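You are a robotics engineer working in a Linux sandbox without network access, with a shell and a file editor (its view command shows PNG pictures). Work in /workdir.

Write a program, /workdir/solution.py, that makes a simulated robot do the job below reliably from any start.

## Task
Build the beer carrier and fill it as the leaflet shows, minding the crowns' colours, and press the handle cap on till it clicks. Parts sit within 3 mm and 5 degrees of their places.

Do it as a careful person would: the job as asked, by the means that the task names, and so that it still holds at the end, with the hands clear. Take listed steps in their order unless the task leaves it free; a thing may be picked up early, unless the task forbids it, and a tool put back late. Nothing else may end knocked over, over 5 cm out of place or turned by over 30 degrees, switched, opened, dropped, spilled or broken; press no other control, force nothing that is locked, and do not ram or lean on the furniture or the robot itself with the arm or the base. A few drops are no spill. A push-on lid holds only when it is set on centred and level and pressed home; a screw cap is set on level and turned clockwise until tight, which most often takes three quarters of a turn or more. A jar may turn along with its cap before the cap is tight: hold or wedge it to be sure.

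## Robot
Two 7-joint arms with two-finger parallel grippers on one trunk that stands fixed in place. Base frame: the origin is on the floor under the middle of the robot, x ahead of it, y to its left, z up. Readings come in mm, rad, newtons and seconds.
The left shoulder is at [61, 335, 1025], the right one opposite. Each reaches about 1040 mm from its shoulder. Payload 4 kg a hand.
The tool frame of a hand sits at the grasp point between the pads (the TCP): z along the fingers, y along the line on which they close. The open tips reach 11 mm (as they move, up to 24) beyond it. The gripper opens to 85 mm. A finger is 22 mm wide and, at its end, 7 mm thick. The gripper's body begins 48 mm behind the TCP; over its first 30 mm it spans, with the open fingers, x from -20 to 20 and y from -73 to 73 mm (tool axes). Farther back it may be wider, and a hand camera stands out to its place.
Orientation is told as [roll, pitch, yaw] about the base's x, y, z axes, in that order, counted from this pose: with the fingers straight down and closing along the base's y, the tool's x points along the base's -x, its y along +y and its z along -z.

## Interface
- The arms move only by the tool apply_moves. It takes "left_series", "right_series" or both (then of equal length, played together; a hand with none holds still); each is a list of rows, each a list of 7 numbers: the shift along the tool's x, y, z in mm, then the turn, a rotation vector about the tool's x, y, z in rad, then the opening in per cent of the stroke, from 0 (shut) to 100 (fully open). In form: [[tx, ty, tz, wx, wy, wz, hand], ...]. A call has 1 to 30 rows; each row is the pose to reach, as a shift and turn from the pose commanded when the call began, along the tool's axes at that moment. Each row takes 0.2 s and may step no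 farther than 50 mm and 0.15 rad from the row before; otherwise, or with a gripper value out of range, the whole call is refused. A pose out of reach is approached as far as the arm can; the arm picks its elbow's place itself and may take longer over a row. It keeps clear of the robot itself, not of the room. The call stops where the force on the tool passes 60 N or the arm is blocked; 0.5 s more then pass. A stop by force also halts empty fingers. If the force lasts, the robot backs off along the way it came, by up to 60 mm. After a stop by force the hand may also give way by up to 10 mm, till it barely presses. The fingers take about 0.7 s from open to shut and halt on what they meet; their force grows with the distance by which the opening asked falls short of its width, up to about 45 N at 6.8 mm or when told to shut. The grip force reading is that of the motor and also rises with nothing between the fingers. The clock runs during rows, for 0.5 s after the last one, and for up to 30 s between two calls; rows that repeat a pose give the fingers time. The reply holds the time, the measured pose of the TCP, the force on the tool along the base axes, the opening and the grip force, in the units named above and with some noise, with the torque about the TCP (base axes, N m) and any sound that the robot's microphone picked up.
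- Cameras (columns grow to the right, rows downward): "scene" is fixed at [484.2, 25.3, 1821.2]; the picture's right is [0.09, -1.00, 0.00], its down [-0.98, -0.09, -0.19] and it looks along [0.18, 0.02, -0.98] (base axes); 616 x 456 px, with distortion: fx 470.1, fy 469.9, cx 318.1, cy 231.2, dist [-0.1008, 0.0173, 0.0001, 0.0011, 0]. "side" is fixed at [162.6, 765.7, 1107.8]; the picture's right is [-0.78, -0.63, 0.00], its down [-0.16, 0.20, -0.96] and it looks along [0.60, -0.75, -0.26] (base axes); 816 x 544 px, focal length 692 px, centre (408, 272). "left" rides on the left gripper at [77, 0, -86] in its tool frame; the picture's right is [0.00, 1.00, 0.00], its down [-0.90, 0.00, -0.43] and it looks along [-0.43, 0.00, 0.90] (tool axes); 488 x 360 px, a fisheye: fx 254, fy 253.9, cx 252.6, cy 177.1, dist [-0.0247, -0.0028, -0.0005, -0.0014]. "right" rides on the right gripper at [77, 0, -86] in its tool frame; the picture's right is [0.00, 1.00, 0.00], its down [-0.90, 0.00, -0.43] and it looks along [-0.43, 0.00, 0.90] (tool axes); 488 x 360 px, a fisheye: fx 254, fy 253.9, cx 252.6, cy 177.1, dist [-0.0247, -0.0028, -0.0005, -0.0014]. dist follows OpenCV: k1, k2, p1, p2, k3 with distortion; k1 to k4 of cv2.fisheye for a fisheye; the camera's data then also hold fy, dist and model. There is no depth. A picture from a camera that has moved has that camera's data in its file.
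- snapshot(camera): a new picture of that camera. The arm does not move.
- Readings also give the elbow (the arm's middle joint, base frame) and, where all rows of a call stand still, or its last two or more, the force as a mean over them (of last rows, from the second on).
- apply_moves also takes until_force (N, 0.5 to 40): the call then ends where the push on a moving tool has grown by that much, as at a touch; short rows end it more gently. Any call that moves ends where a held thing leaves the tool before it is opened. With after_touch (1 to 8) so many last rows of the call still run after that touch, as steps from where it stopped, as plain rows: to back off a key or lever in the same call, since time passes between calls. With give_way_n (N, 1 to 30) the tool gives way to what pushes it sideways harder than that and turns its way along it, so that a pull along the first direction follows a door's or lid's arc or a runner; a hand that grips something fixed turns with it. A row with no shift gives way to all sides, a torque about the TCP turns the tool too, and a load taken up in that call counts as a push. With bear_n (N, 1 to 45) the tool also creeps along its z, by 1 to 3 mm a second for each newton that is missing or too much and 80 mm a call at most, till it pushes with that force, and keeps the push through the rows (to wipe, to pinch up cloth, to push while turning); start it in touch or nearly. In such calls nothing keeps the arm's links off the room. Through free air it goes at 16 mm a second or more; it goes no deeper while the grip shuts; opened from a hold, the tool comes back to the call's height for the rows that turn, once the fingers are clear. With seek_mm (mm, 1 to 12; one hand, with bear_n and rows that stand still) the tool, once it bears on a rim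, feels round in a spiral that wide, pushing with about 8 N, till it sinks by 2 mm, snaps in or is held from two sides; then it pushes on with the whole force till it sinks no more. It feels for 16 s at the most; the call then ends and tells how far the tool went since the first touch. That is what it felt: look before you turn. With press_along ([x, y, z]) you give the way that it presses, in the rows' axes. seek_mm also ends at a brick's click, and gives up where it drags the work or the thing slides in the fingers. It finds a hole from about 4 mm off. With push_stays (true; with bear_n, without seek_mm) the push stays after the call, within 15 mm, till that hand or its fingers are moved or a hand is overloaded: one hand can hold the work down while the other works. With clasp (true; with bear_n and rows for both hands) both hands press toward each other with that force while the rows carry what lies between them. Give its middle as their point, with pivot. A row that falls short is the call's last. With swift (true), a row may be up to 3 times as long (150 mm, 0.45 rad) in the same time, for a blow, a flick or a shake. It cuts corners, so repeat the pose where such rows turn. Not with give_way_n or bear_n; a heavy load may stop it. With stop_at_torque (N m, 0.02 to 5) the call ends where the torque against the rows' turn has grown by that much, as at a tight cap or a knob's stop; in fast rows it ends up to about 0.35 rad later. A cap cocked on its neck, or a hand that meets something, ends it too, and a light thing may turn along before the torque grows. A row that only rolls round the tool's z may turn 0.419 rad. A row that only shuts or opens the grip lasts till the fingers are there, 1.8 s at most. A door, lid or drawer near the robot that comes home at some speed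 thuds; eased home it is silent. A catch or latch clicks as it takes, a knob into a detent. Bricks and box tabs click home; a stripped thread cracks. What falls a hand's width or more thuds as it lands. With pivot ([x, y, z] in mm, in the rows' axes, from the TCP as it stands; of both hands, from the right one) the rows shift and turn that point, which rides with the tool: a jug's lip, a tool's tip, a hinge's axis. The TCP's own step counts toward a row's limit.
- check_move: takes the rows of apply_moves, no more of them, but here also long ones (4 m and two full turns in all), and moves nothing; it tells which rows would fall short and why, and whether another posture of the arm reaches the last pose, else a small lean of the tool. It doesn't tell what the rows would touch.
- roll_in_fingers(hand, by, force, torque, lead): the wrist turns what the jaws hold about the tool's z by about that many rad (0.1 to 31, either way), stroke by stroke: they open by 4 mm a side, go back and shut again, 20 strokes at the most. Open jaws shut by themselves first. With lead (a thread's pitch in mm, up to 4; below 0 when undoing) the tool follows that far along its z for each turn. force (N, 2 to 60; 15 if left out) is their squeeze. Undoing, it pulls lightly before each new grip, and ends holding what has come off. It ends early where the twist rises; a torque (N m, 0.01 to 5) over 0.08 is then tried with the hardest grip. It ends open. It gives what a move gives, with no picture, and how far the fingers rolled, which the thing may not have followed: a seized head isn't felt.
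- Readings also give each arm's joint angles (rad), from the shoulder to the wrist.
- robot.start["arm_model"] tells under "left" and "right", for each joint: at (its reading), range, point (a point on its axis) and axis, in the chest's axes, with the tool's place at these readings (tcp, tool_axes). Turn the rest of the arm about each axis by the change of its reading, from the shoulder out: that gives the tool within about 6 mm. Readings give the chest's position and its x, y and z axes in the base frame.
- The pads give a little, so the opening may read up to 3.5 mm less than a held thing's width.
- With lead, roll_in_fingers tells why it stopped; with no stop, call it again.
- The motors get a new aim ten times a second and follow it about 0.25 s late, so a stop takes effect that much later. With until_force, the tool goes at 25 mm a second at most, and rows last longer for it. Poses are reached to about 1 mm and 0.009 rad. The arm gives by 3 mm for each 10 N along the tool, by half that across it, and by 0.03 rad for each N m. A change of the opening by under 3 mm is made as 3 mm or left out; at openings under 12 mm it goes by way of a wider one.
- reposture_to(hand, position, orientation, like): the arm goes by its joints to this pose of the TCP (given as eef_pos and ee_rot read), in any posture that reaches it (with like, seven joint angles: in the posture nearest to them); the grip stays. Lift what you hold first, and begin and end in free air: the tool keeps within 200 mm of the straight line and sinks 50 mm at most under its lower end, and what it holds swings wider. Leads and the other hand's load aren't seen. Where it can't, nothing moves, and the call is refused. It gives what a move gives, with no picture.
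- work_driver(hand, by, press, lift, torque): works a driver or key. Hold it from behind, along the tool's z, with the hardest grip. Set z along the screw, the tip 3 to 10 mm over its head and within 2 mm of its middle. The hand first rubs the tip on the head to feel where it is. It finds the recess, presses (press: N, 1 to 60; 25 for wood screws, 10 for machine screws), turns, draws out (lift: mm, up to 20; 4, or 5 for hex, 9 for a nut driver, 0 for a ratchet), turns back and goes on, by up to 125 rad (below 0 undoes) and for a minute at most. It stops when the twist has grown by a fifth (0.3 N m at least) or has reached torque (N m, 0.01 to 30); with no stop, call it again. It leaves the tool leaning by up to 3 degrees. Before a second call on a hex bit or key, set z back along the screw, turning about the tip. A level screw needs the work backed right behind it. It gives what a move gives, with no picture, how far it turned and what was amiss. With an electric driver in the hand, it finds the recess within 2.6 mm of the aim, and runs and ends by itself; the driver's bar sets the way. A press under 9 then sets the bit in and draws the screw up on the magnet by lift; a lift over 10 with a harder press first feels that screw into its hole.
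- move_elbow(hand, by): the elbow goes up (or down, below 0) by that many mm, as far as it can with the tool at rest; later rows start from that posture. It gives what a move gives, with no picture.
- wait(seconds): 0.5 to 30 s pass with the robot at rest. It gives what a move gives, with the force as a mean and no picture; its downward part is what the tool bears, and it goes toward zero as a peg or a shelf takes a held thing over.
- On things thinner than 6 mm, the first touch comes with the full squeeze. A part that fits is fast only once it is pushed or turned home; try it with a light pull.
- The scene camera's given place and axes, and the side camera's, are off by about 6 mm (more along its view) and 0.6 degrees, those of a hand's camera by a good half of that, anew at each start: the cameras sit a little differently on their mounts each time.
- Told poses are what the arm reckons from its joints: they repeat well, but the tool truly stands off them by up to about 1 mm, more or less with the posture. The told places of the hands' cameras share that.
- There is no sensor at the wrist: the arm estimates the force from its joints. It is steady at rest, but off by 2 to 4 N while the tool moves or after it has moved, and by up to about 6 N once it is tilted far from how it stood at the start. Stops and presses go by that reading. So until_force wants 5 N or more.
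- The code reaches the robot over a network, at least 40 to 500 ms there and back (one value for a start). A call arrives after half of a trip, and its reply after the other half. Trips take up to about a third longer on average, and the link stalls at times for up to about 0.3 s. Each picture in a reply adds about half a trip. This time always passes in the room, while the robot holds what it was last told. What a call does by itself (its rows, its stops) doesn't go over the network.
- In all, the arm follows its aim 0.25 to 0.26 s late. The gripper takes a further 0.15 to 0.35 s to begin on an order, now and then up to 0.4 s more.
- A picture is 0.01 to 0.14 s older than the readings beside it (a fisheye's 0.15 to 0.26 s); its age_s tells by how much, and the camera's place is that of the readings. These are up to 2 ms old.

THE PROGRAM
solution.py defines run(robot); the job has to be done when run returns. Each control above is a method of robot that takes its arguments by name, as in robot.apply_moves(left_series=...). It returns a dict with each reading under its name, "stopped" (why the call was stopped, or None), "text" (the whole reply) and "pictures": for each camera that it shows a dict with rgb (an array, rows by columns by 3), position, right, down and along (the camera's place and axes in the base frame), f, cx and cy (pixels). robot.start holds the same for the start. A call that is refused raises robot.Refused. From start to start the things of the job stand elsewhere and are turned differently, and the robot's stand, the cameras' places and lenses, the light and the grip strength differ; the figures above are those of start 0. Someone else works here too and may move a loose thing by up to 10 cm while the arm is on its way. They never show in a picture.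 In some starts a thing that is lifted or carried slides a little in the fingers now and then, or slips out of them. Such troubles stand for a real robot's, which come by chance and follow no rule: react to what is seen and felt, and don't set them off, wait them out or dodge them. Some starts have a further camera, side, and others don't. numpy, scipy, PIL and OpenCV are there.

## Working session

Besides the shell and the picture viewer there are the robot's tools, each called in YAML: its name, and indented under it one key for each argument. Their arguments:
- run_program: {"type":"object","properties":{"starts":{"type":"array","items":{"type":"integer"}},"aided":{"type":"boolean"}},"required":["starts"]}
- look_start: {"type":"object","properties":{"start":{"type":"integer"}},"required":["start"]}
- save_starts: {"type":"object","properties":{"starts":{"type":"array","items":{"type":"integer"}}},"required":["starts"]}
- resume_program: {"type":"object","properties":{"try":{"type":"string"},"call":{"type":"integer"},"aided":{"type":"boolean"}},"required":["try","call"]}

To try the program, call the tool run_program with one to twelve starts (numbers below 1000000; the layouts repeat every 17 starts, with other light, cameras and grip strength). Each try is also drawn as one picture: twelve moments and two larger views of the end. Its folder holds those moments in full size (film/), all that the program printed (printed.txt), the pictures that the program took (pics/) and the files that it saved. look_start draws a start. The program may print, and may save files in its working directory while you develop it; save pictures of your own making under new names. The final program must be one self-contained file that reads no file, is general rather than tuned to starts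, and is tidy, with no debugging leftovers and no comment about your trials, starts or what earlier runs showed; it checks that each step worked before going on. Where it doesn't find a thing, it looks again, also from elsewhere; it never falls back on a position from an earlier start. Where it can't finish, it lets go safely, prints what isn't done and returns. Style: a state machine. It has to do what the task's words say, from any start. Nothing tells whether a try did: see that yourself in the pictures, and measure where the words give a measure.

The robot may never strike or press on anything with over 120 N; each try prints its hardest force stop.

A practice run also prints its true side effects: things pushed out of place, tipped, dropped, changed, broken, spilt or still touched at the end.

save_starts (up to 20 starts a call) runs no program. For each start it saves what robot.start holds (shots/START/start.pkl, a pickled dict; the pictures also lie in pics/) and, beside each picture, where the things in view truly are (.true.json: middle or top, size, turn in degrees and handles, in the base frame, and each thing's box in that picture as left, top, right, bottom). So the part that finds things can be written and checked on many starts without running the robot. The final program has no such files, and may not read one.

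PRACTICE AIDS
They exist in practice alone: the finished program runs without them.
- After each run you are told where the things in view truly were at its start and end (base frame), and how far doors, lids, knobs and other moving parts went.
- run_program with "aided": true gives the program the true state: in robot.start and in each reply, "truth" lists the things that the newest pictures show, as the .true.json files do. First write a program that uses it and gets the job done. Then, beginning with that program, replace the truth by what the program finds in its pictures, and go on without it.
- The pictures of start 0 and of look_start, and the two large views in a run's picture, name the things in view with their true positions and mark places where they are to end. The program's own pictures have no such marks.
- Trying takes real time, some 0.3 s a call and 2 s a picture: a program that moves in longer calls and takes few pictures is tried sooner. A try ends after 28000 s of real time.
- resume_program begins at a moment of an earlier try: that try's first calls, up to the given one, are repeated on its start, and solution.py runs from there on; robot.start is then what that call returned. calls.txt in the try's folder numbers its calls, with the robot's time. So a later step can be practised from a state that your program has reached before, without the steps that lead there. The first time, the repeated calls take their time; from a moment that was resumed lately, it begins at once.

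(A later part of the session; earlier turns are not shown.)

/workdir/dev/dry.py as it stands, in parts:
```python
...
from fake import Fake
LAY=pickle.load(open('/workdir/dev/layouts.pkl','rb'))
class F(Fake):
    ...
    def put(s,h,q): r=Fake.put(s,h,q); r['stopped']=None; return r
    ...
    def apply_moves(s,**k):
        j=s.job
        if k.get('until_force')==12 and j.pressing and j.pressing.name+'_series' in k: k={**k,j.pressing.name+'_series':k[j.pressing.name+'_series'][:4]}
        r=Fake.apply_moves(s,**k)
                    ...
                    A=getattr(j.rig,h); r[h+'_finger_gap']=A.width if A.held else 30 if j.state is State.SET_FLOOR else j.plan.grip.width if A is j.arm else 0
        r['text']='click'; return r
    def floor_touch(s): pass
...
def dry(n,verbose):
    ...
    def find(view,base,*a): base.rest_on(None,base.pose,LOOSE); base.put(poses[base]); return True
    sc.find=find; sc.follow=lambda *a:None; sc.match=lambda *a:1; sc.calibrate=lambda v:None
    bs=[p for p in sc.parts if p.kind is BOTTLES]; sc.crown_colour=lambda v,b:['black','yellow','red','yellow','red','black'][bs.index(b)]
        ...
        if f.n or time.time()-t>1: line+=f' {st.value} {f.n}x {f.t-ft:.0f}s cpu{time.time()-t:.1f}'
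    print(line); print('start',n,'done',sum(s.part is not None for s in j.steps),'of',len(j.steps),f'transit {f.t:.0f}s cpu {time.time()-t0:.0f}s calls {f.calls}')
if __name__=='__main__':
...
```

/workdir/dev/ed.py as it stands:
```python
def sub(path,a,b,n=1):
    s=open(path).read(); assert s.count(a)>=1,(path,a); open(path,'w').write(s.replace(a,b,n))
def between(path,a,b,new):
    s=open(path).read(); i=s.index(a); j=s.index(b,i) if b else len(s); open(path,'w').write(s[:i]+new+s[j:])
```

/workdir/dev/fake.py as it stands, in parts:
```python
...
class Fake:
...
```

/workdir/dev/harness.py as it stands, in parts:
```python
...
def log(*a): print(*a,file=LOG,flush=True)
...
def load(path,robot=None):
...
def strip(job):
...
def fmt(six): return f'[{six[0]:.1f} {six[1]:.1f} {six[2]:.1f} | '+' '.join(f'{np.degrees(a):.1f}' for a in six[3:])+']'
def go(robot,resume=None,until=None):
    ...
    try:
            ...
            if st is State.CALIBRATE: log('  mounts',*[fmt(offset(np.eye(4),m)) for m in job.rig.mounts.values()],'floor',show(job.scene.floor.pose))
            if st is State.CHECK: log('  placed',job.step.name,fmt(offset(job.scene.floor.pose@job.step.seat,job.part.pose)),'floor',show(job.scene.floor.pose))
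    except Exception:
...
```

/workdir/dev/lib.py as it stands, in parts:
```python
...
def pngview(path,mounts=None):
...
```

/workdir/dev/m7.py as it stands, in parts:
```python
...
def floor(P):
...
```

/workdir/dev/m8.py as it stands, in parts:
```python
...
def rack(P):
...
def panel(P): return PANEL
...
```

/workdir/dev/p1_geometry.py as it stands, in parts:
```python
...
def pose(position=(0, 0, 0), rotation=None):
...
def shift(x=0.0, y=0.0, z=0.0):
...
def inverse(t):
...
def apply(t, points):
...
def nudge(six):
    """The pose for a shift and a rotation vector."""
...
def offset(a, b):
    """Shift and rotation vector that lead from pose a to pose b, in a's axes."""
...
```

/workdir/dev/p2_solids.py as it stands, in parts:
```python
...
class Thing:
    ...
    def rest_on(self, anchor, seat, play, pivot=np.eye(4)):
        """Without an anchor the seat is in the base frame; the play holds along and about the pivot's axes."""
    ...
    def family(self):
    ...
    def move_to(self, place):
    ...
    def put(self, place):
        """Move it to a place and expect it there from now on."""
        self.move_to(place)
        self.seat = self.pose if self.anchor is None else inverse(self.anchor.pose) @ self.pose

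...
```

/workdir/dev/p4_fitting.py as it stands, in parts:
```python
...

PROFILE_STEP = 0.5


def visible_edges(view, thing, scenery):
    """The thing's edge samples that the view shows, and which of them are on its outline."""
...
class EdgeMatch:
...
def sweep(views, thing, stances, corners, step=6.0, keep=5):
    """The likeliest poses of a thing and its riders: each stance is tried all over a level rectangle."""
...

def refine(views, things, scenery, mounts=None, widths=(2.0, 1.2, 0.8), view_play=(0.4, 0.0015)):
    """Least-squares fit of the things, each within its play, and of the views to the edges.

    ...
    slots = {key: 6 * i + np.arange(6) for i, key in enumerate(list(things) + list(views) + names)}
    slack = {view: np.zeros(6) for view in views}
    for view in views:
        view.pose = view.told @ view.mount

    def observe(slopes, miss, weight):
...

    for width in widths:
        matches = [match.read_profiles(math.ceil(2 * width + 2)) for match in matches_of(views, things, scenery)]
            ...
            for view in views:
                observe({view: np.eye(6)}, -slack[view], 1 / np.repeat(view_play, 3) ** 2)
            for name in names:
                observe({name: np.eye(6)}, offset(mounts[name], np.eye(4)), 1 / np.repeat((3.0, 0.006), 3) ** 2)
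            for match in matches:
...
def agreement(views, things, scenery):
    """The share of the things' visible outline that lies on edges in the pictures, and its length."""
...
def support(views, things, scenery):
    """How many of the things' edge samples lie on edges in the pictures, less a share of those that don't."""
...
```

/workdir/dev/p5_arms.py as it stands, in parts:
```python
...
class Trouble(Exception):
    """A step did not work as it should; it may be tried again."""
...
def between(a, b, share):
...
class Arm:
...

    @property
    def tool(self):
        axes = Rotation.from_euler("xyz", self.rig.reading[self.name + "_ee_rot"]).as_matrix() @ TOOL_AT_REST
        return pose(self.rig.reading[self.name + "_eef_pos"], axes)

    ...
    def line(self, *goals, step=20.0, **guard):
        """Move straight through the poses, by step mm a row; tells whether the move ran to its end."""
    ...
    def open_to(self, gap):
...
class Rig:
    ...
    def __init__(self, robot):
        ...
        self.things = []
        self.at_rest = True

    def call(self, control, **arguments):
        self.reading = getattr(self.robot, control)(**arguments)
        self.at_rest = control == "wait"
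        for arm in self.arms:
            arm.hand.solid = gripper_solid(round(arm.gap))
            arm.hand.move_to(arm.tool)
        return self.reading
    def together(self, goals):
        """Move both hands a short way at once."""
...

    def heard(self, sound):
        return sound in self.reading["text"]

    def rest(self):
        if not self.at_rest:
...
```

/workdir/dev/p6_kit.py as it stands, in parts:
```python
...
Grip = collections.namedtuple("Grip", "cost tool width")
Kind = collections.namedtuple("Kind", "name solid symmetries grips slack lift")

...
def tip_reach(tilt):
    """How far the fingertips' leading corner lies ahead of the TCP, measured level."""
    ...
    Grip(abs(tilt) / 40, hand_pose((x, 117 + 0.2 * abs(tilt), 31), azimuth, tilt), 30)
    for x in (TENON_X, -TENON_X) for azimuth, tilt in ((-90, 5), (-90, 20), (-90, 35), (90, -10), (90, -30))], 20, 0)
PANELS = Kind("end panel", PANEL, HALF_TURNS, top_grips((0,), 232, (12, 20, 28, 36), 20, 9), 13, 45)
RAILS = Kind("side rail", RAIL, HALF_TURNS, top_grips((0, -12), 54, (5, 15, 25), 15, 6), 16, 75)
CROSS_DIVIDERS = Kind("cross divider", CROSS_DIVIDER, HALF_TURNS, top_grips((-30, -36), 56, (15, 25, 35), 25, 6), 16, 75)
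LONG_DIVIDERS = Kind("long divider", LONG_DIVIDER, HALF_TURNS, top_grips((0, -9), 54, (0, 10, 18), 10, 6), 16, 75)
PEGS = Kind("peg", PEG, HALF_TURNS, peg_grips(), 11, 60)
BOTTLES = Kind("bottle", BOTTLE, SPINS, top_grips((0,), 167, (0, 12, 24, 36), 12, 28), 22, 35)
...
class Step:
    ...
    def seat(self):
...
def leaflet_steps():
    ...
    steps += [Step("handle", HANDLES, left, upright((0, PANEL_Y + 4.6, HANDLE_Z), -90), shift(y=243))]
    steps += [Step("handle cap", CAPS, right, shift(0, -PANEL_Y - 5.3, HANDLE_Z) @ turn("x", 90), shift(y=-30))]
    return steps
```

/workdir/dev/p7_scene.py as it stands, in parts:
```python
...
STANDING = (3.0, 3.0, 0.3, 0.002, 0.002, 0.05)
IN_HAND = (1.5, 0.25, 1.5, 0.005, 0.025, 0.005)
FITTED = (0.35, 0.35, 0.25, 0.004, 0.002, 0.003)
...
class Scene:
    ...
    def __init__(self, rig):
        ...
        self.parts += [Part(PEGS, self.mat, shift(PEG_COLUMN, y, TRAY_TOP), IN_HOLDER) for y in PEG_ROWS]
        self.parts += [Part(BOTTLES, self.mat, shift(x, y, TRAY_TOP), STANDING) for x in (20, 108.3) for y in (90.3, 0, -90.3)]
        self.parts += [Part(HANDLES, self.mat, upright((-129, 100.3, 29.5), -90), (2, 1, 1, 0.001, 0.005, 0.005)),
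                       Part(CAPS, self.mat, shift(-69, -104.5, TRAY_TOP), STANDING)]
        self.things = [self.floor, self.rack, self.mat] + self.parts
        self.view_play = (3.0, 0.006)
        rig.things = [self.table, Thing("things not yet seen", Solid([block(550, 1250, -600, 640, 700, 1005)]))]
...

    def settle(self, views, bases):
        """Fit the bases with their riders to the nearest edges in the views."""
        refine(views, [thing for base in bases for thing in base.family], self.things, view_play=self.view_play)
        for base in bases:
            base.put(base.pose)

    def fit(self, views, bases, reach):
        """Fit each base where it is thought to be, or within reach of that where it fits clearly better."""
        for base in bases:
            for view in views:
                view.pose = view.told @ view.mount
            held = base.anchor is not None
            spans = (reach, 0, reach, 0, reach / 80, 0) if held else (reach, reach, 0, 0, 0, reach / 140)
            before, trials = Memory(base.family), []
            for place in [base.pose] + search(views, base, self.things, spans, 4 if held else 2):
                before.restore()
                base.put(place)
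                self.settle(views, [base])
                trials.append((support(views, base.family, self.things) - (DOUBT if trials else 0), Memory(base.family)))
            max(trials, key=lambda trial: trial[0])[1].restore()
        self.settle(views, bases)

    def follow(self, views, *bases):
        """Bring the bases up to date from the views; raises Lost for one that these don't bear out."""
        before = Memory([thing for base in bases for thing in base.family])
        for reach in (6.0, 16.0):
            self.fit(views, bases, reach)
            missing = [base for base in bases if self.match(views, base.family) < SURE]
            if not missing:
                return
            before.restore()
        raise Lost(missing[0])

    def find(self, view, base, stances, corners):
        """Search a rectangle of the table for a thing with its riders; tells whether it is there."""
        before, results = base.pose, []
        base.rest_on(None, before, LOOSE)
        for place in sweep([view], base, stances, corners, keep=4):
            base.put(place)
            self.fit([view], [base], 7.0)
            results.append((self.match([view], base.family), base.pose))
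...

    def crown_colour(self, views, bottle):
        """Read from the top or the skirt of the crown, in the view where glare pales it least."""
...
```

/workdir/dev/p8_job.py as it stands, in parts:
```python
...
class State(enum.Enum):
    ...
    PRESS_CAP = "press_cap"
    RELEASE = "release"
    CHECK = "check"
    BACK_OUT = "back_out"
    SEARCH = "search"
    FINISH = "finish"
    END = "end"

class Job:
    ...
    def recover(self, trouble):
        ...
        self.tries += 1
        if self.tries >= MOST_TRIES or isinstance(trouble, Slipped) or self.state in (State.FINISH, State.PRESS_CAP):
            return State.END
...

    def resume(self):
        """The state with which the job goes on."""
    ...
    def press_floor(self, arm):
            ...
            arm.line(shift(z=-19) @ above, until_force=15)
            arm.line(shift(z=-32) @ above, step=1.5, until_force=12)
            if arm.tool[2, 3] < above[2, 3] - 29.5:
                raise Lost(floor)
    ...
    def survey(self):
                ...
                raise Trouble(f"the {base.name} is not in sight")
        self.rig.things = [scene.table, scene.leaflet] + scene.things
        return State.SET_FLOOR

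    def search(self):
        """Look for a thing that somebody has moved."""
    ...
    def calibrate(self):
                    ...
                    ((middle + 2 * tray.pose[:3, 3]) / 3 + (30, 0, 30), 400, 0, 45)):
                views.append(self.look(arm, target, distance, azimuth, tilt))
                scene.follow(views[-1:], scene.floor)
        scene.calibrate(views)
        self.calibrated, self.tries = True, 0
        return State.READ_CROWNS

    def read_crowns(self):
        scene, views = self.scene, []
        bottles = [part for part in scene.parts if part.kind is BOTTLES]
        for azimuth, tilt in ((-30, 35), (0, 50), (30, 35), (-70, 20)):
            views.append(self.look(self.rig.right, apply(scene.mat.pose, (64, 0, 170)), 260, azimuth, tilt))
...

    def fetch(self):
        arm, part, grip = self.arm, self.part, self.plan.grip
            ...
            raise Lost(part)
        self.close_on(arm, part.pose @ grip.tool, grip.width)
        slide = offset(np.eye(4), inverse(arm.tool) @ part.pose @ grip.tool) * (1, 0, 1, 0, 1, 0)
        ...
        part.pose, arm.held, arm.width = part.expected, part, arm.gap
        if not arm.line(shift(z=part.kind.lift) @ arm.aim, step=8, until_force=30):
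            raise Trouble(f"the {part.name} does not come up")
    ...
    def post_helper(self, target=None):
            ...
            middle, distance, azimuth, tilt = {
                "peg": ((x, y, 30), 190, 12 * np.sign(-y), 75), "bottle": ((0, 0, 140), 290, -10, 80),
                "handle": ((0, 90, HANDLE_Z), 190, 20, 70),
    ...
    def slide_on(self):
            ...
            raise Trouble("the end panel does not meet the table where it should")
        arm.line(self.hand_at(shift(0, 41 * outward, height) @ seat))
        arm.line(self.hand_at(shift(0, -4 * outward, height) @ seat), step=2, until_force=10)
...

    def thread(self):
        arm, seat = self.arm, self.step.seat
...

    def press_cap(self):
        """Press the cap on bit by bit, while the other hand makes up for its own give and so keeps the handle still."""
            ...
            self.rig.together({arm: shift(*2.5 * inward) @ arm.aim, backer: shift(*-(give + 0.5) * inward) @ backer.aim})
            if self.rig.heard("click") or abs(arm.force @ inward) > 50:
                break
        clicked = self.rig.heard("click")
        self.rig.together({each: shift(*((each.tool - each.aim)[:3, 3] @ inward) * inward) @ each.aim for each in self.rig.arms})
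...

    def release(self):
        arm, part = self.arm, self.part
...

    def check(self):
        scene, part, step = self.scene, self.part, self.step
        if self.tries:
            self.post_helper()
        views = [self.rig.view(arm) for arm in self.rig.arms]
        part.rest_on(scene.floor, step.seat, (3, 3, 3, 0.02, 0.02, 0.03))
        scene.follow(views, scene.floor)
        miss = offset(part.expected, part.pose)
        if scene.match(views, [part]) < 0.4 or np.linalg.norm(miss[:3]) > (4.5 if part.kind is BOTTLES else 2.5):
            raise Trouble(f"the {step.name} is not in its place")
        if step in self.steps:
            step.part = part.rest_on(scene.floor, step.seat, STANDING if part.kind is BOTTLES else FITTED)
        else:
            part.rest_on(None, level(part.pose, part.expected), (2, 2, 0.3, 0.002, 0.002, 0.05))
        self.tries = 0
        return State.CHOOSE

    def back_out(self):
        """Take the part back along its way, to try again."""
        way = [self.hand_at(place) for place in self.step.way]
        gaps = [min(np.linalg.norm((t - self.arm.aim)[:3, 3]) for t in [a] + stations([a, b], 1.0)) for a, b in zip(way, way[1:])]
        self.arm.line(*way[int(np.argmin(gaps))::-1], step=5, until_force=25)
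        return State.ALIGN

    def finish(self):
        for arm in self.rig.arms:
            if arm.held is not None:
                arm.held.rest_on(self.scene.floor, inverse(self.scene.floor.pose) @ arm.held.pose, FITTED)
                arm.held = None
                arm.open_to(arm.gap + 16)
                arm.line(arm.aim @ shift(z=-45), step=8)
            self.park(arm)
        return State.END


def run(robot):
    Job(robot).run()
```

View /workdir/v/a.png

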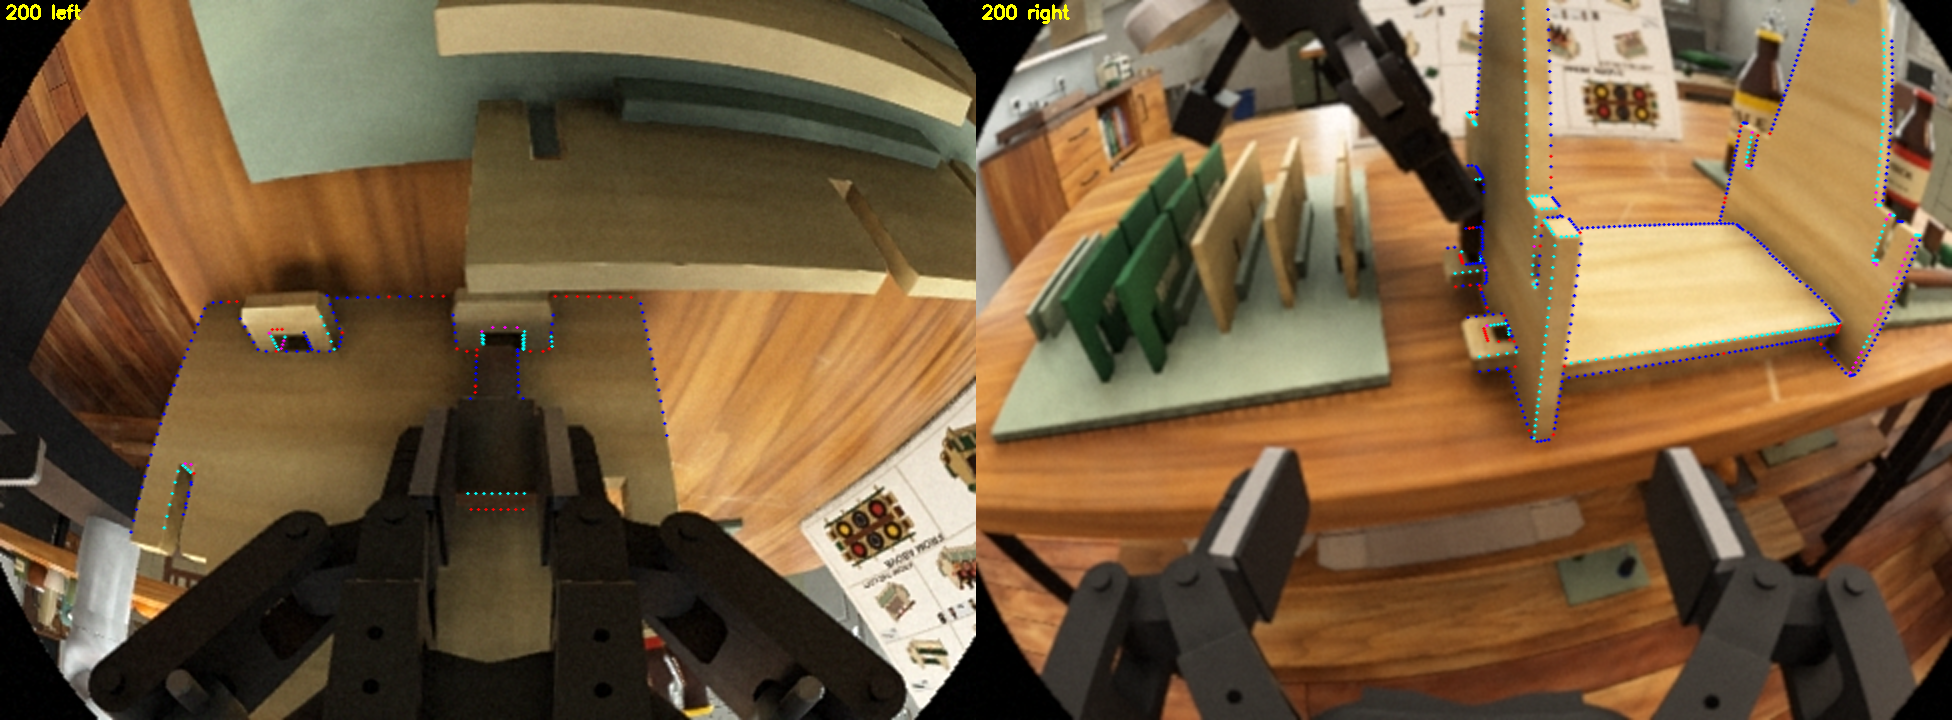

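```bash
cd /workdir/dev; python3 - <<'E'
from ed import *
F='p4_fitting.py'
sub(F,'''    slack = {view: np.zeros(6) for view in views}
    for view in views:
        view.pose = view.told @ view.mount
''','''    slack = {view: offset(view.told @ view.mount, view.pose) for view in views}
''')
sub(F,'1 / np.repeat((3.0, 0.006), 3) ** 2)','1 / np.square(MOUNT_PLAY))')
sub(F,'observe({view: np.eye(6)}, -slack[view], 1 / np.repeat(view_play, 3) ** 2)','observe({view: np.eye(6)}, -slack[view], 1 / np.square(view_play))')
sub(F,'def refine(views, things, scenery, mounts=None, widths=(2.0, 1.2, 0.8), view_play=(0.4, 0.0015)):','def refine(views, things, scenery, view_play, mounts=None):')
sub(F,'    for width in widths:','    for width in (2.0, 1.2, 0.8) if view_play is VIEW_PLAY else (3.0, 2.0, 1.2, 0.8):')
sub(F,'PROFILE_STEP = 0.5\n','''PROFILE_STEP = 0.5
MOUNT_PLAY = (3.0, 3.0, 5.0, 0.006, 0.006, 0.006)
VIEW_PLAY = (0.4, 0.4, 0.4, 0.0015, 0.0015, 0.0015)
''')
sub('p2_solids.py','''        """Move it to a place and expect it there from now on."""
        self.move_to(place)
''','''        """Move it to a place and expect it there from now on, with its riders in their seats."""
        self.move_to(place)
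        for rider in self.family[1:]:
            rider.pose = rider.expected
''')
S='p7_scene.py'
between(S,'    def settle(self','    def crown_colour','''    def settle(self, views, bases):
        """Fit the bases with their riders to the nearest edges in the views."""
        for view in views:
            view.pose = view.told @ view.mount
        refine(views, [thing for base in bases for thing in base.family], self.things, self.view_play)
        for base in bases:
            base.seat = base.pose if base.anchor is None else inverse(base.anchor.pose) @ base.pose

    def fit(self, views, bases, reaches):
        """Fit each base where it is thought to be, or within reach of that where it fits clearly better."""
        for base in bases:
            for view in views:
                view.pose = view.told @ view.mount
            base.put(base.pose)
            lever = np.clip(0.3 * np.linalg.norm(np.diff(base.solid.box, axis=0)), 30, 140)
            spans = (base.play >= np.repeat((1.0, 0.02), 3)) / np.repeat((1.0, lever), 3)
            places = [base.pose] + [place for reach in reaches
                                    for place in search(views, base, self.things, reach * spans, 2 if base.riders else 3)]
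            trials = []
            for place in places:
                base.put(place)
                self.settle(views, [base])
                trials.append((support(views, base.family, self.things) - (DOUBT if trials else 0), Memory(base.family)))
            max(trials, key=lambda trial: trial[0])[1].restore()
        self.settle(views, bases)

    def follow(self, views, *bases):
        """Bring the bases up to date from the views; raises Lost for one that these don't bear out."""
        before = Memory([thing for base in bases for thing in base.family])
        self.fit(views, bases, (6.0, 16.0))
        for base in bases:
            if self.match(views, base.family) < SURE:
                before.restore()
                raise Lost(base)

    def find(self, view, base, stances, corners):
        """Search a rectangle of the table for a thing with its riders; tells whether it is there."""
        before, results = base.pose, []
        base.rest_on(None, before, LOOSE)
        for place in sweep([view], base, stances, corners, keep=4):
            base.put(place)
            self.fit([view], [base], (7.0,))
            results.append((self.match([view], base.family), base.pose))
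        share, place = max(results, key=lambda result: result[0])
        base.put(place if share > 0.65 else before)
        if share > 0.65:
            self.fit([view], [base], (2.0,))
        return share > 0.65

    def calibrate(self, views, things):
        """Fit how the cameras sit on the hands along with the things, starting from the views as they lie."""
        refine(views, things, self.things, tuple(VIEW_PLAY), self.rig.mounts)

    def adopt(self, views):
        """Fit the cameras' mounts and all things for good, and expect the things as they are seen."""
        self.view_play = VIEW_PLAY
        self.fit(views, [self.rack, self.mat], (10.0,))
        self.calibrate(views, self.things)
        for thing in self.things:
            thing.seat = thing.pose if thing.anchor is None else level(inverse(thing.anchor.pose) @ thing.pose, thing.seat)

''')
sub(S,'self.view_play = (3.0, 0.006)','self.view_play = MOUNT_PLAY')
E
python3 - <<'E'
import sys; sys.path.insert(0,'/workdir/dev')
from ed import *
import os; os.chdir('/workdir/dev')
F='p4_fitting.py'
sub(F,'def refine(views, things, scenery, view_play, mounts=None):','def refine(views, things, scenery, view_play, mounts=None):')
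sub(F,'    for width in (2.0, 1.2, 0.8) if view_play is VIEW_PLAY else (3.0, 2.0, 1.2, 0.8):','    for width in (2.0, 1.2, 0.8) if view_play == VIEW_PLAY and not names else (3.0, 2.0, 1.2, 0.8):')
sub('p7_scene.py','tuple(VIEW_PLAY)','VIEW_PLAY')
J='p8_job.py'
between(J,'        self.rig.things = [scene.table, scene.leaflet]','    def search(self','''        scene.settle([left], [scene.rack])
        scene.settle([right], [scene.mat])
        scene.calibrate([left, right], scene.rack.family + scene.mat.family)
        self.rig.things = [scene.table, scene.leaflet] + scene.things
        return State.SET_FLOOR

''')
between(J,'                views.append(self.look(arm, target, distance, azimuth, tilt))','        self.calibrated, self.tries','''                views.append(self.look(arm, target, distance, azimuth, tilt))
                before = scene.floor.pose
                scene.follow(views[-1:], scene.floor)
                if len(views) > 1 and np.linalg.norm((scene.floor.pose - before)[:3, 3]) > 12:
                    raise Lost(scene.floor)
                for view in views[:-1]:
                    view.pose = scene.floor.pose @ inverse(before) @ view.pose
                scene.calibrate(views, [scene.floor])
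        scene.adopt(views)
''')
sub(J,'''            arm.line(shift(z=-32) @ above, step=1.5, until_force=12)
            if arm.tool[2, 3] < above[2, 3] - 29.5:''','''            arm.line(shift(z=-30) @ above, step=2)
            if arm.tool[2, 3] < above[2, 3] - 28:''')
between(J,'        arm.line(self.hand_at(shift(0, 41 * outward','    def thread(self','''        arm.line(self.hand_at(shift(0, 41 * outward, height + 0.2) @ seat))
        arm.line(self.hand_at(shift(0, -8 * outward, height + 0.2) @ seat), step=2.5, until_force=10)
        if self.short_of_seat()[1] * outward > 0:
            raise Trouble("the end panel does not slide home")
        arm.line(self.hand_at(shift(0, -1.5 * outward, height + 0.2) @ seat), step=2)
        return State.RELEASE

    def lower(self):
        self.arm.line(self.hand_at(shift(z=-3.5) @ self.step.seat), step=2.5, until_force=10)
        if self.short_of_seat()[2] > 6.0:
            raise Trouble(f"the {self.part.name} does not go down into its seat")
        return State.RELEASE

''')
sub(J,'''            if self.rig.heard("click") or abs(arm.force @ inward) > 50:
                break
        clicked = self.rig.heard("click")''','''            if self.rig.clicked or abs(arm.force @ inward) > 50 or self.short_of_seat()[1] > 6:
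                break
        clicked = self.rig.clicked''')
sub('p5_arms.py','''    def heard(self, sound):
        return sound in self.reading["text"]
''','''    @property
    def clicked(self):
        return any(line.startswith("heard") and ("snap" in line or "click" in line) for line in self.reading["text"].splitlines())
''')
between(J,'    def check(self','    def back_out(self','''    def check(self):
        """Measure the part by itself against the carrier."""
        scene, part, step = self.scene, self.part, self.step
        if self.tries:
            self.post_helper()
        views = [self.rig.view(arm) for arm in self.rig.arms]
        part.rest_on(None, scene.floor.pose @ step.seat, (3, 3, 3, 0.015, 0.015, 0.015))
        part.put(part.seat)
        try:
            scene.follow(views, scene.floor, part)
        except Lost:
            raise Trouble(f"the {step.name} does not show in its place")
        miss = offset(scene.floor.pose @ step.seat, part.pose)
        if np.linalg.norm(miss[:3]) > part.kind.leeway:
            return self.note(f"the {step.name} sits {np.linalg.norm(miss[:3]):.1f} mm off", State.REGRIP)
        if step in self.steps:
            step.part = part.rest_on(scene.floor, step.seat, STANDING if part.kind is BOTTLES else FITTED)
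        else:
            part.rest_on(None, level(part.pose, scene.floor.pose @ step.seat), (2, 2, 0.3, 0.002, 0.002, 0.05))
        self.tries = 0
        return State.CHOOSE

    def regrip(self):
        """Take hold of the part again where it is, to put it in anew."""
        self.take()
        return State.BACK_OUT

''')
between(J,'''        self.close_on(arm, part.pose @ grip.tool, grip.width)''','''        if not arm.line(shift(z=part.kind.lift)''','''        self.take()
''')
sub(J,'''    def fetch(self):''','''    def take(self):
        arm, part, grip = self.arm, self.part, self.plan.grip
        self.close_on(arm, part.pose @ grip.tool, grip.width)
        slide = offset(np.eye(4), inverse(arm.tool) @ part.pose @ grip.tool) * (1, 0, 1, 0, 1, 0)
        part.rest_on(arm.hand, nudge(slide) @ inverse(grip.tool), IN_HAND, grip.tool)
        part.pose, arm.held, arm.width = part.expected, part, arm.gap

    def fetch(self):''')
sub(J,'''    BACK_OUT = "back_out"''','''    REGRIP = "regrip"
    BACK_OUT = "back_out"''')
sub(J,'''    def resume(self):''','''    def note(self, remark, following):
        print(f"{self.state.value}: {remark}")
        self.tries += 1
        return following if self.tries < MOST_TRIES else State.END

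    def resume(self):''')
sub(J,'"bottle": ((0, 0, 140), 290, -10, 80)','"bottle": ((x, y / 2, 140), 290, -30, 80)')
K='p6_kit.py'
sub(K,'"name solid symmetries grips slack lift")','"name solid symmetries grips slack lift leeway")')
s=open(K).read()
for a,b in (('], 20, 0)','], 20, 0, 0)'),('20, 9), 13, 45)','20, 9), 13, 45, 2.0)'),('15, 6), 16, 75)','15, 6), 16, 75, 2.5)'),('25, 6), 16, 75)','25, 6), 16, 75, 2.5)'),('10, 6), 16, 75)','10, 6), 16, 75, 2.5)'),('11, 60)','11, 60, 2.5)'),('22, 35)','22, 35, 2.7)'),('14, 45)','14, 45, 2.5)'),('16, 45)','16, 45, 3.0)')):
    assert a in s,a; s=s.replace(a,b)
open(K,'w').write(s)
sub('dry.py',"sc.calibrate=lambda v:None","sc.calibrate=sc.settle=sc.adopt=lambda *v:None")
sub('dry.py',"r['text']='click'","r['text']='heard: snap'")
sub('dry.py',"if k.get('until_force')==12 and j.pressing and j.pressing.name+'_series' in k: k={**k,j.pressing.name+'_series':k[j.pressing.name+'_series'][:4]}","if j.pressing and len(k.get(j.pressing.name+'_series',[]))==6: k={**k,j.pressing.name+'_series':k[j.pressing.name+'_series'][:3]}")
E
cat > t7.py <<'E'
"""survey + progressive calibration replayed on a run's pictures"""
import sys,glob
from harness import *
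from fake import Fake
for run in sys.argv[1:]:
    d=f'/workdir/runs/{run}'; t0=time.time()
    j=Job(Fake(0)); sc=j.scene
    shots=[int(l.split()[0].strip('#:.')) for l in open(d+'/calls.txt') if 'snapshot' in l][:2]
    pics=sorted(glob.glob(d+'/pics/*_left.png')+glob.glob(d+'/pics/*_right.png'))
    fs=sorted(glob.glob(d+'/fit/*.pkl')); 
    cal=[]
    for f in fs[2:]:
        if len(cal)<8: cal.append(load(f)[1][0])
    pre=[p for p in pics if 0<int(os.path.basename(p)[:3])<=int(os.path.basename(fs[0])[:4])]
    print(shots,[os.path.basename(p) for p in pre]); break
E
python3 t7.py 008_start9; head -12 ../runs/008_start9/calls.txt | cut -c1-100
```

```text
[4, 8] ['005_left.png', '011_right.png']
1 3.5 s reposture_to
2 12.3 s reposture_to
3 13.5 s wait
4 13.6 s snapshot
5 19.6 s reposture_to
6 26.0 s reposture_to
7 27.1 s wait
8 27.2 s snapshot
9 39.1 s apply_moves
10 43.2 s reposture_to
11 44.3 s wait
12 44.4 s snapshot
```

```bash
cd /workdir/dev; cat > t7.py <<'E'
"""survey + progressive calibration replayed on a run's pictures"""
import sys,glob
from harness import *
from fake import Fake
for run in sys.argv[1:]:
    d=f'/workdir/runs/{run}'; t0=time.time()
    j=Job(Fake(0)); sc=j.scene
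    pics=sorted(glob.glob(d+'/pics/*_left.png')+glob.glob(d+'/pics/*_right.png'))
    fs=sorted(glob.glob(d+'/fit/*.pkl')); cal=[load(f) for f in fs[2:10]]
    pre=[p for p in pics if int(os.path.basename(p)[:3])>0]
    sv={n:pngview([p for p in pre if n in os.path.basename(p)][0]) for n in('left','right')}
    j.overview=lambda arm:sv[arm.name]
    j.survey(); M=lambda:' '.join(fmt(offset(np.eye(4),m)) for m in j.rig.mounts.values())
    print(run,'survey',M(),[round(sc.match(list(sv.values()),b.family),2) for b in(sc.rack,sc.mat,sc.floor)],f'{time.time()-t0:.0f}s')
    sc.floor.put(cal[0][0].floor.pose); vs=iter([c[1][0] for c in cal]); sh=[]
    def look(arm,*a):
        v=next(vs); v.mount=j.rig.mounts[v.name]; v.pose=v.told@v.mount; sh.append(v); return v
    j.look=look
    for a in j.rig.arms: a.open_to=lambda g:None
    try: j.calibrate()
    except Trouble as e: print(e)
    print('   calib',M(),[round(sc.match([v],[sc.floor]),2) for v in sh],[round(sc.match(sh,b.family),2) for b in(sc.rack,sc.mat)],f'{time.time()-t0:.0f}s')
    print('   riders',' '.join(f'{p.name[:3]}{np.round(p.seat[:2,3],1)}' for p in sc.parts if p.anchor is sc.mat))
E
python3 t7.py 008_start9 008_start5 008_start0 008_start2; grep mounts ../runs/008*/log.txt | cut -c1-130
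```

```text
008_start9 survey [-0.7 0.6 8.5 | -0.4 0.1 -0.1] [0.7 -0.5 -9.3 | 0.2 0.0 -0.0] [0.91, 0.94, 0.95] 12s
   calib [1.4 0.3 10.4 | -0.4 0.1 -0.0] [0.0 -1.0 -7.0 | 0.2 0.1 -0.0] [0.95, 0.81, 0.98, 1.0, 0.93, 0.78, 0.95, 0.84] [0.95, 0.94] 22s
   riders peg[-68.4 105.3] peg[-68.3  53.3] peg[-68.5   0.8] peg[-68.7 -51.4] bot[21.2 89.3] bot[21.  -1.6] bot[ 21.  -91.8] bot[109.4  89.1] bot[109.8  -1.1] bot[109.1 -91.5] han[-129.1  100.3] cap[ -68.8 -106.4]
008_start5 survey [1.6 1.0 6.0 | -0.3 0.2 -0.0] [-1.6 -0.9 -4.8 | -0.1 0.5 -0.1] [0.94, 0.92, 0.71] 12s
   calib [2.7 1.1 7.5 | -0.4 0.1 0.0] [-4.3 0.5 -3.0 | -0.0 0.5 -0.1] [0.96, 0.84, 0.99, 1.0, 0.92, 0.84, 0.96, 0.99] [0.92, 0.89] 22s
   riders peg[-69.1 105.3] peg[-68.5  53.2] peg[-68.5   0.8] peg[-69.1 -51.4] bot[20.7 89.7] bot[20.7 -1.1] bot[ 20.8 -91. ] bot[108.1  89.6] bot[108.5  -0.5] bot[108.4 -90.6] han[-129.5  100.3] cap[ -69.  -105.8]
008_start0 survey [-0.9 1.0 -2.8 | -0.1 -0.1 0.2] [0.9 -1.1 1.1 | -0.3 -0.3 0.1] [0.96, 0.95, 0.87] 13s
   calib [3.2 -0.1 -1.5 | -0.2 -0.2 0.0] [2.7 -3.4 3.6 | -0.4 -0.3 -0.1] [0.94, 0.99, 0.98, 1.0, 0.96, 0.84, 0.97, 1.0] [0.95, 0.94] 24s
   riders peg[-68.4 105.2] peg[-68.1  53.2] peg[-68.4   0.9] peg[-69.  -51.3] bot[20.6 89.3] bot[20.3 -0.6] bot[ 20.6 -91.3] bot[108.4  89.3] bot[108.4  -1. ] bot[107.8 -90.8] han[-129.2  100.5] cap[ -69.2 -106. ]
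008_start2 survey [1.1 -0.8 1.6 | -0.0 -0.2 0.1] [-1.0 0.3 -6.2 | -0.1 -0.1 -0.0] [0.94, 0.94, 0.95] 12s
   calib [3.3 2.6 1.8 | 0.0 -0.3 -0.1] [-0.7 2.7 -5.3 | -0.2 -0.1 -0.1] [0.96, 0.97, 0.98, 0.99, 0.94, 0.82, 0.97, 1.0] [0.96, 0.94] 23s
   riders peg[-68.6 105.2] peg[-68.6  53.1] peg[-68.9   0.8] peg[-68.7 -51.5] bot[20.5 89.2] bot[20.  -0.3] bot[ 20.3 -91.2] bot[107.9  88.9] bot[108.3  -1.2] bot[107.5 -90.8] han[-129.5  100.5] cap[ -69.5 -105.7]
../runs/008_start0/log.txt:  mounts [3.3 -0.2 -1.8 | -0.2 -0.2 0.1] [2.8 -3.4 3.3 | -0.4 -0.3 -0.0] floor [596.35  31.45 739.9 ] r
../runs/008_start2/log.txt:  mounts [3.4 2.6 1.6 | 0.1 -0.3 -0.0] [-0.6 2.9 -5.4 | -0.1 -0.2 -0.1] floor [603.98  28.79 739.87] rp
../runs/008_start5/log.txt:  mounts [2.6 1.2 7.0 | -0.3 0.1 0.0] [-4.3 0.4 -3.4 | -0.0 0.5 -0.1] floor [596.32  21.56 740.03] rpy 
../runs/008_start9/log.txt:  mounts [0.0 0.0 0.0 | 0.0 0.0 0.0] [0.0 0.0 0.0 | 0.0 0.0 0.0] floor [603.55   9.87 739.81] rpy [0.05
../runs/008_start9/log.txt:  mounts [0.0 0.0 0.0 | 0.0 0.0 0.0] [0.0 0.0 0.0 | 0.0 0.0 0.0] floor [606.37  11.06 739.91] rpy [0.03
../runs/008_start9/log.txt:  mounts [0.0 0.0 0.0 | 0.0 0.0 0.0] [0.0 0.0 0.0 | 0.0 0.0 0.0] floor [606.63  18.45 740.02] rpy [-0.0
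../runs/008_start9/log.txt:  mounts [0.0 0.0 0.0 | 0.0 0.0 0.0] [0.0 0.0 0.0 | 0.0 0.0 0.0] floor [605.04   8.37 740.03] rpy [ 0.0
../runs/008_start9/log.txt:  mounts [0.0 0.0 0.0 | 0.0 0.0 0.0] [0.0 0.0 0.0 | 0.0 0.0 0.0] floor [606.74  15.21 739.72] rpy [0.05
../runs/008_start9/log.txt:  mounts [0.0 0.0 0.0 | 0.0 0.0 0.0] [0.0 0.0 0.0 | 0.0 0.0 0.0] floor [607.61  18.53 739.97] rpy [-0. 
```

```bash
cd /workdir/dev; python3 - <<'E'
from ed import *
J='p8_job.py'
sub('p7_scene.py','for x in (20, 108.3) for y in (90.3, 0, -90.3)]','for x in (20.5, 108.5) for y in (89.3, -0.8, -91)]')
sub('p7_scene.py','shift(-69, -104.5, TRAY_TOP)','shift(-69, -106, TRAY_TOP)')
sub('p6_kit.py','shift(0, -PANEL_Y - 5.3, HANDLE_Z)','shift(0, -PANEL_Y - 7.3, HANDLE_Z)')
sub('p6_kit.py','16, 45, 3.0)','16, 45, 4.0)')
between('p5_arms.py','    @property\n    def clicked','    def rest(self','')
sub('p5_arms.py','''        self.at_rest = control == "wait"
''','''        self.at_rest = control == "wait"
        self.snaps += any(line.startswith("heard") and ("snap" in line or "click" in line)
                          for line in self.reading["text"].splitlines())
''')
sub('p5_arms.py','''        self.at_rest = True
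''','''        self.at_rest, self.snaps = True, 0
''')
between(J,'    def press_cap(self','    def release(self','''    def squeeze(self, overtravel):
        """Press towards the handle bit by bit till the cap snaps; tells whether it did.

        The hand on the knob makes up for its own give, and so keeps the handle still."""
        arm, backer, snaps = self.arm, self.arm.other, self.rig.snaps
        inward, held_at = self.scene.floor.pose[:3, 1], backer.tool[:3, 3]
        home = (self.hand_at(self.step.seat))[:3, 3]
        arm.line(self.hand_at(shift(y=-3) @ self.step.seat), step=1.5, until_force=8)
        for _ in range(30):
            if self.rig.snaps > snaps or abs(arm.force @ inward) > 50 or (arm.tool[:3, 3] - home) @ inward > overtravel:
                break
            give = (backer.tool[:3, 3] - held_at) @ inward
            self.rig.together({arm: shift(*2.5 * inward) @ arm.aim, backer: shift(*-(give + 0.8) * inward) @ backer.aim})
        self.rig.together({each: shift(*((each.tool - each.aim)[:3, 3] @ inward) * inward) @ each.aim for each in self.rig.arms})
        return self.rig.snaps > snaps

    def press_cap(self):
        if self.squeeze(5.5):
            return State.RELEASE
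        return self.note("the cap has not clicked", State.PUSH_CAP)

    def push_cap(self):
        """The grip was too weak for the cap: push it home with the shut fingertips."""
        arm, cap = self.arm, self.part
        arm.held = None
        arm.open_to(self.plan.grip.width + cap.kind.slack)
        arm.line(arm.aim @ shift(z=-35), step=8)
        arm.open_to(0)
        cap.seat = shift(z=tip_reach(0) + 11.5 + cap.solid.box[1, 2]) @ pose(rotation=cap.seat[:3, :3])
        arm.line(self.hand_at(shift(y=-10) @ self.step.seat), step=2, until_force=8)
        snapped = self.squeeze(6.0)
        arm.line(arm.aim @ shift(z=-25), step=8)
        cap.rest_on(self.scene.floor, self.step.seat, FITTED).put(self.scene.floor.pose @ self.step.seat)
        if not snapped:
            raise Trouble("the cap does not click")
        return State.CHECK

''')
sub(J,'''    RELEASE = "release"''','''    PUSH_CAP = "push_cap"
    RELEASE = "release"''')
sub(J,'self.state in (State.FINISH, State.PRESS_CAP)','self.state in (State.FINISH, State.PRESS_CAP, State.PUSH_CAP, State.INSPECT)')
sub(J,'''    FINISH = "finish"''','''    FINISH = "finish"
    INSPECT = "inspect"''')
between(J,'    def finish(self','def run(robot)','''    def finish(self):
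        """Let go of the handle, with its knob against the end panel."""
        for arm, step in itertools.product(self.rig.arms, self.steps):
            if arm.held is step.part:
                arm.line(self.scene.floor.pose @ step.seat @ inverse(step.part.seat), step=1.0, until_force=10)
                arm.held = None
                step.part.rest_on(self.scene.floor, step.seat, FITTED).put(self.scene.floor.pose @ step.seat)
                arm.open_to(arm.gap + step.kind.slack)
                arm.line(arm.aim @ shift(z=-45), step=8)
        return State.INSPECT

    def inspect(self):
        """Look the carrier over from both sides, and take the hands away."""
        scene = self.scene
        for arm in self.rig.arms:
            arm.open_to(85)
        views = [self.look(arm, apply(scene.floor.pose, (0, 40 * arm.side, 140)), 330, -28 * arm.side, 62) for arm in self.rig.arms]
        scene.follow(views, scene.floor)
        for step in self.steps:
            share, count = agreement(views, [step.part], scene.things)
            if count > 20 and share < 0.35:
                print(f"The {step.name} does not show in its place.")
        for arm in self.rig.arms:
            self.park(arm)
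        return State.END


''')
sub('harness.py',"            if st is State.CHECK: log(","""            if st is State.INSPECT: log('  final',' '.join(f'{s.kind.name[:3]}{np.round((inverse(job.scene.floor.pose)@s.part.pose)[:3,3]-s.seat[:3,3],1)}' for s in job.steps))
            if st is State.CHECK: log(""")
E
python3 dry.py q 3 | cut -c1-200
```

```text
The left end panel does not show in its place.
The near right peg does not show in its place.
The near side rail does not show in its place.
The right cross divider does not show in its place.
The left cross divider does not show in its place.
The yellow bottle of the far row does not show in its place.
The red bottle of the far row does not show in its place.
handle cap                 r part18 grip0 cost 1.5 | fetch 2x 6s cpu0.3 carry 2x 5s cpu0.3 inspect 5x 17s cpu0.5
start 3 done 19 of 19 transit 527s cpu 50s calls 392
```

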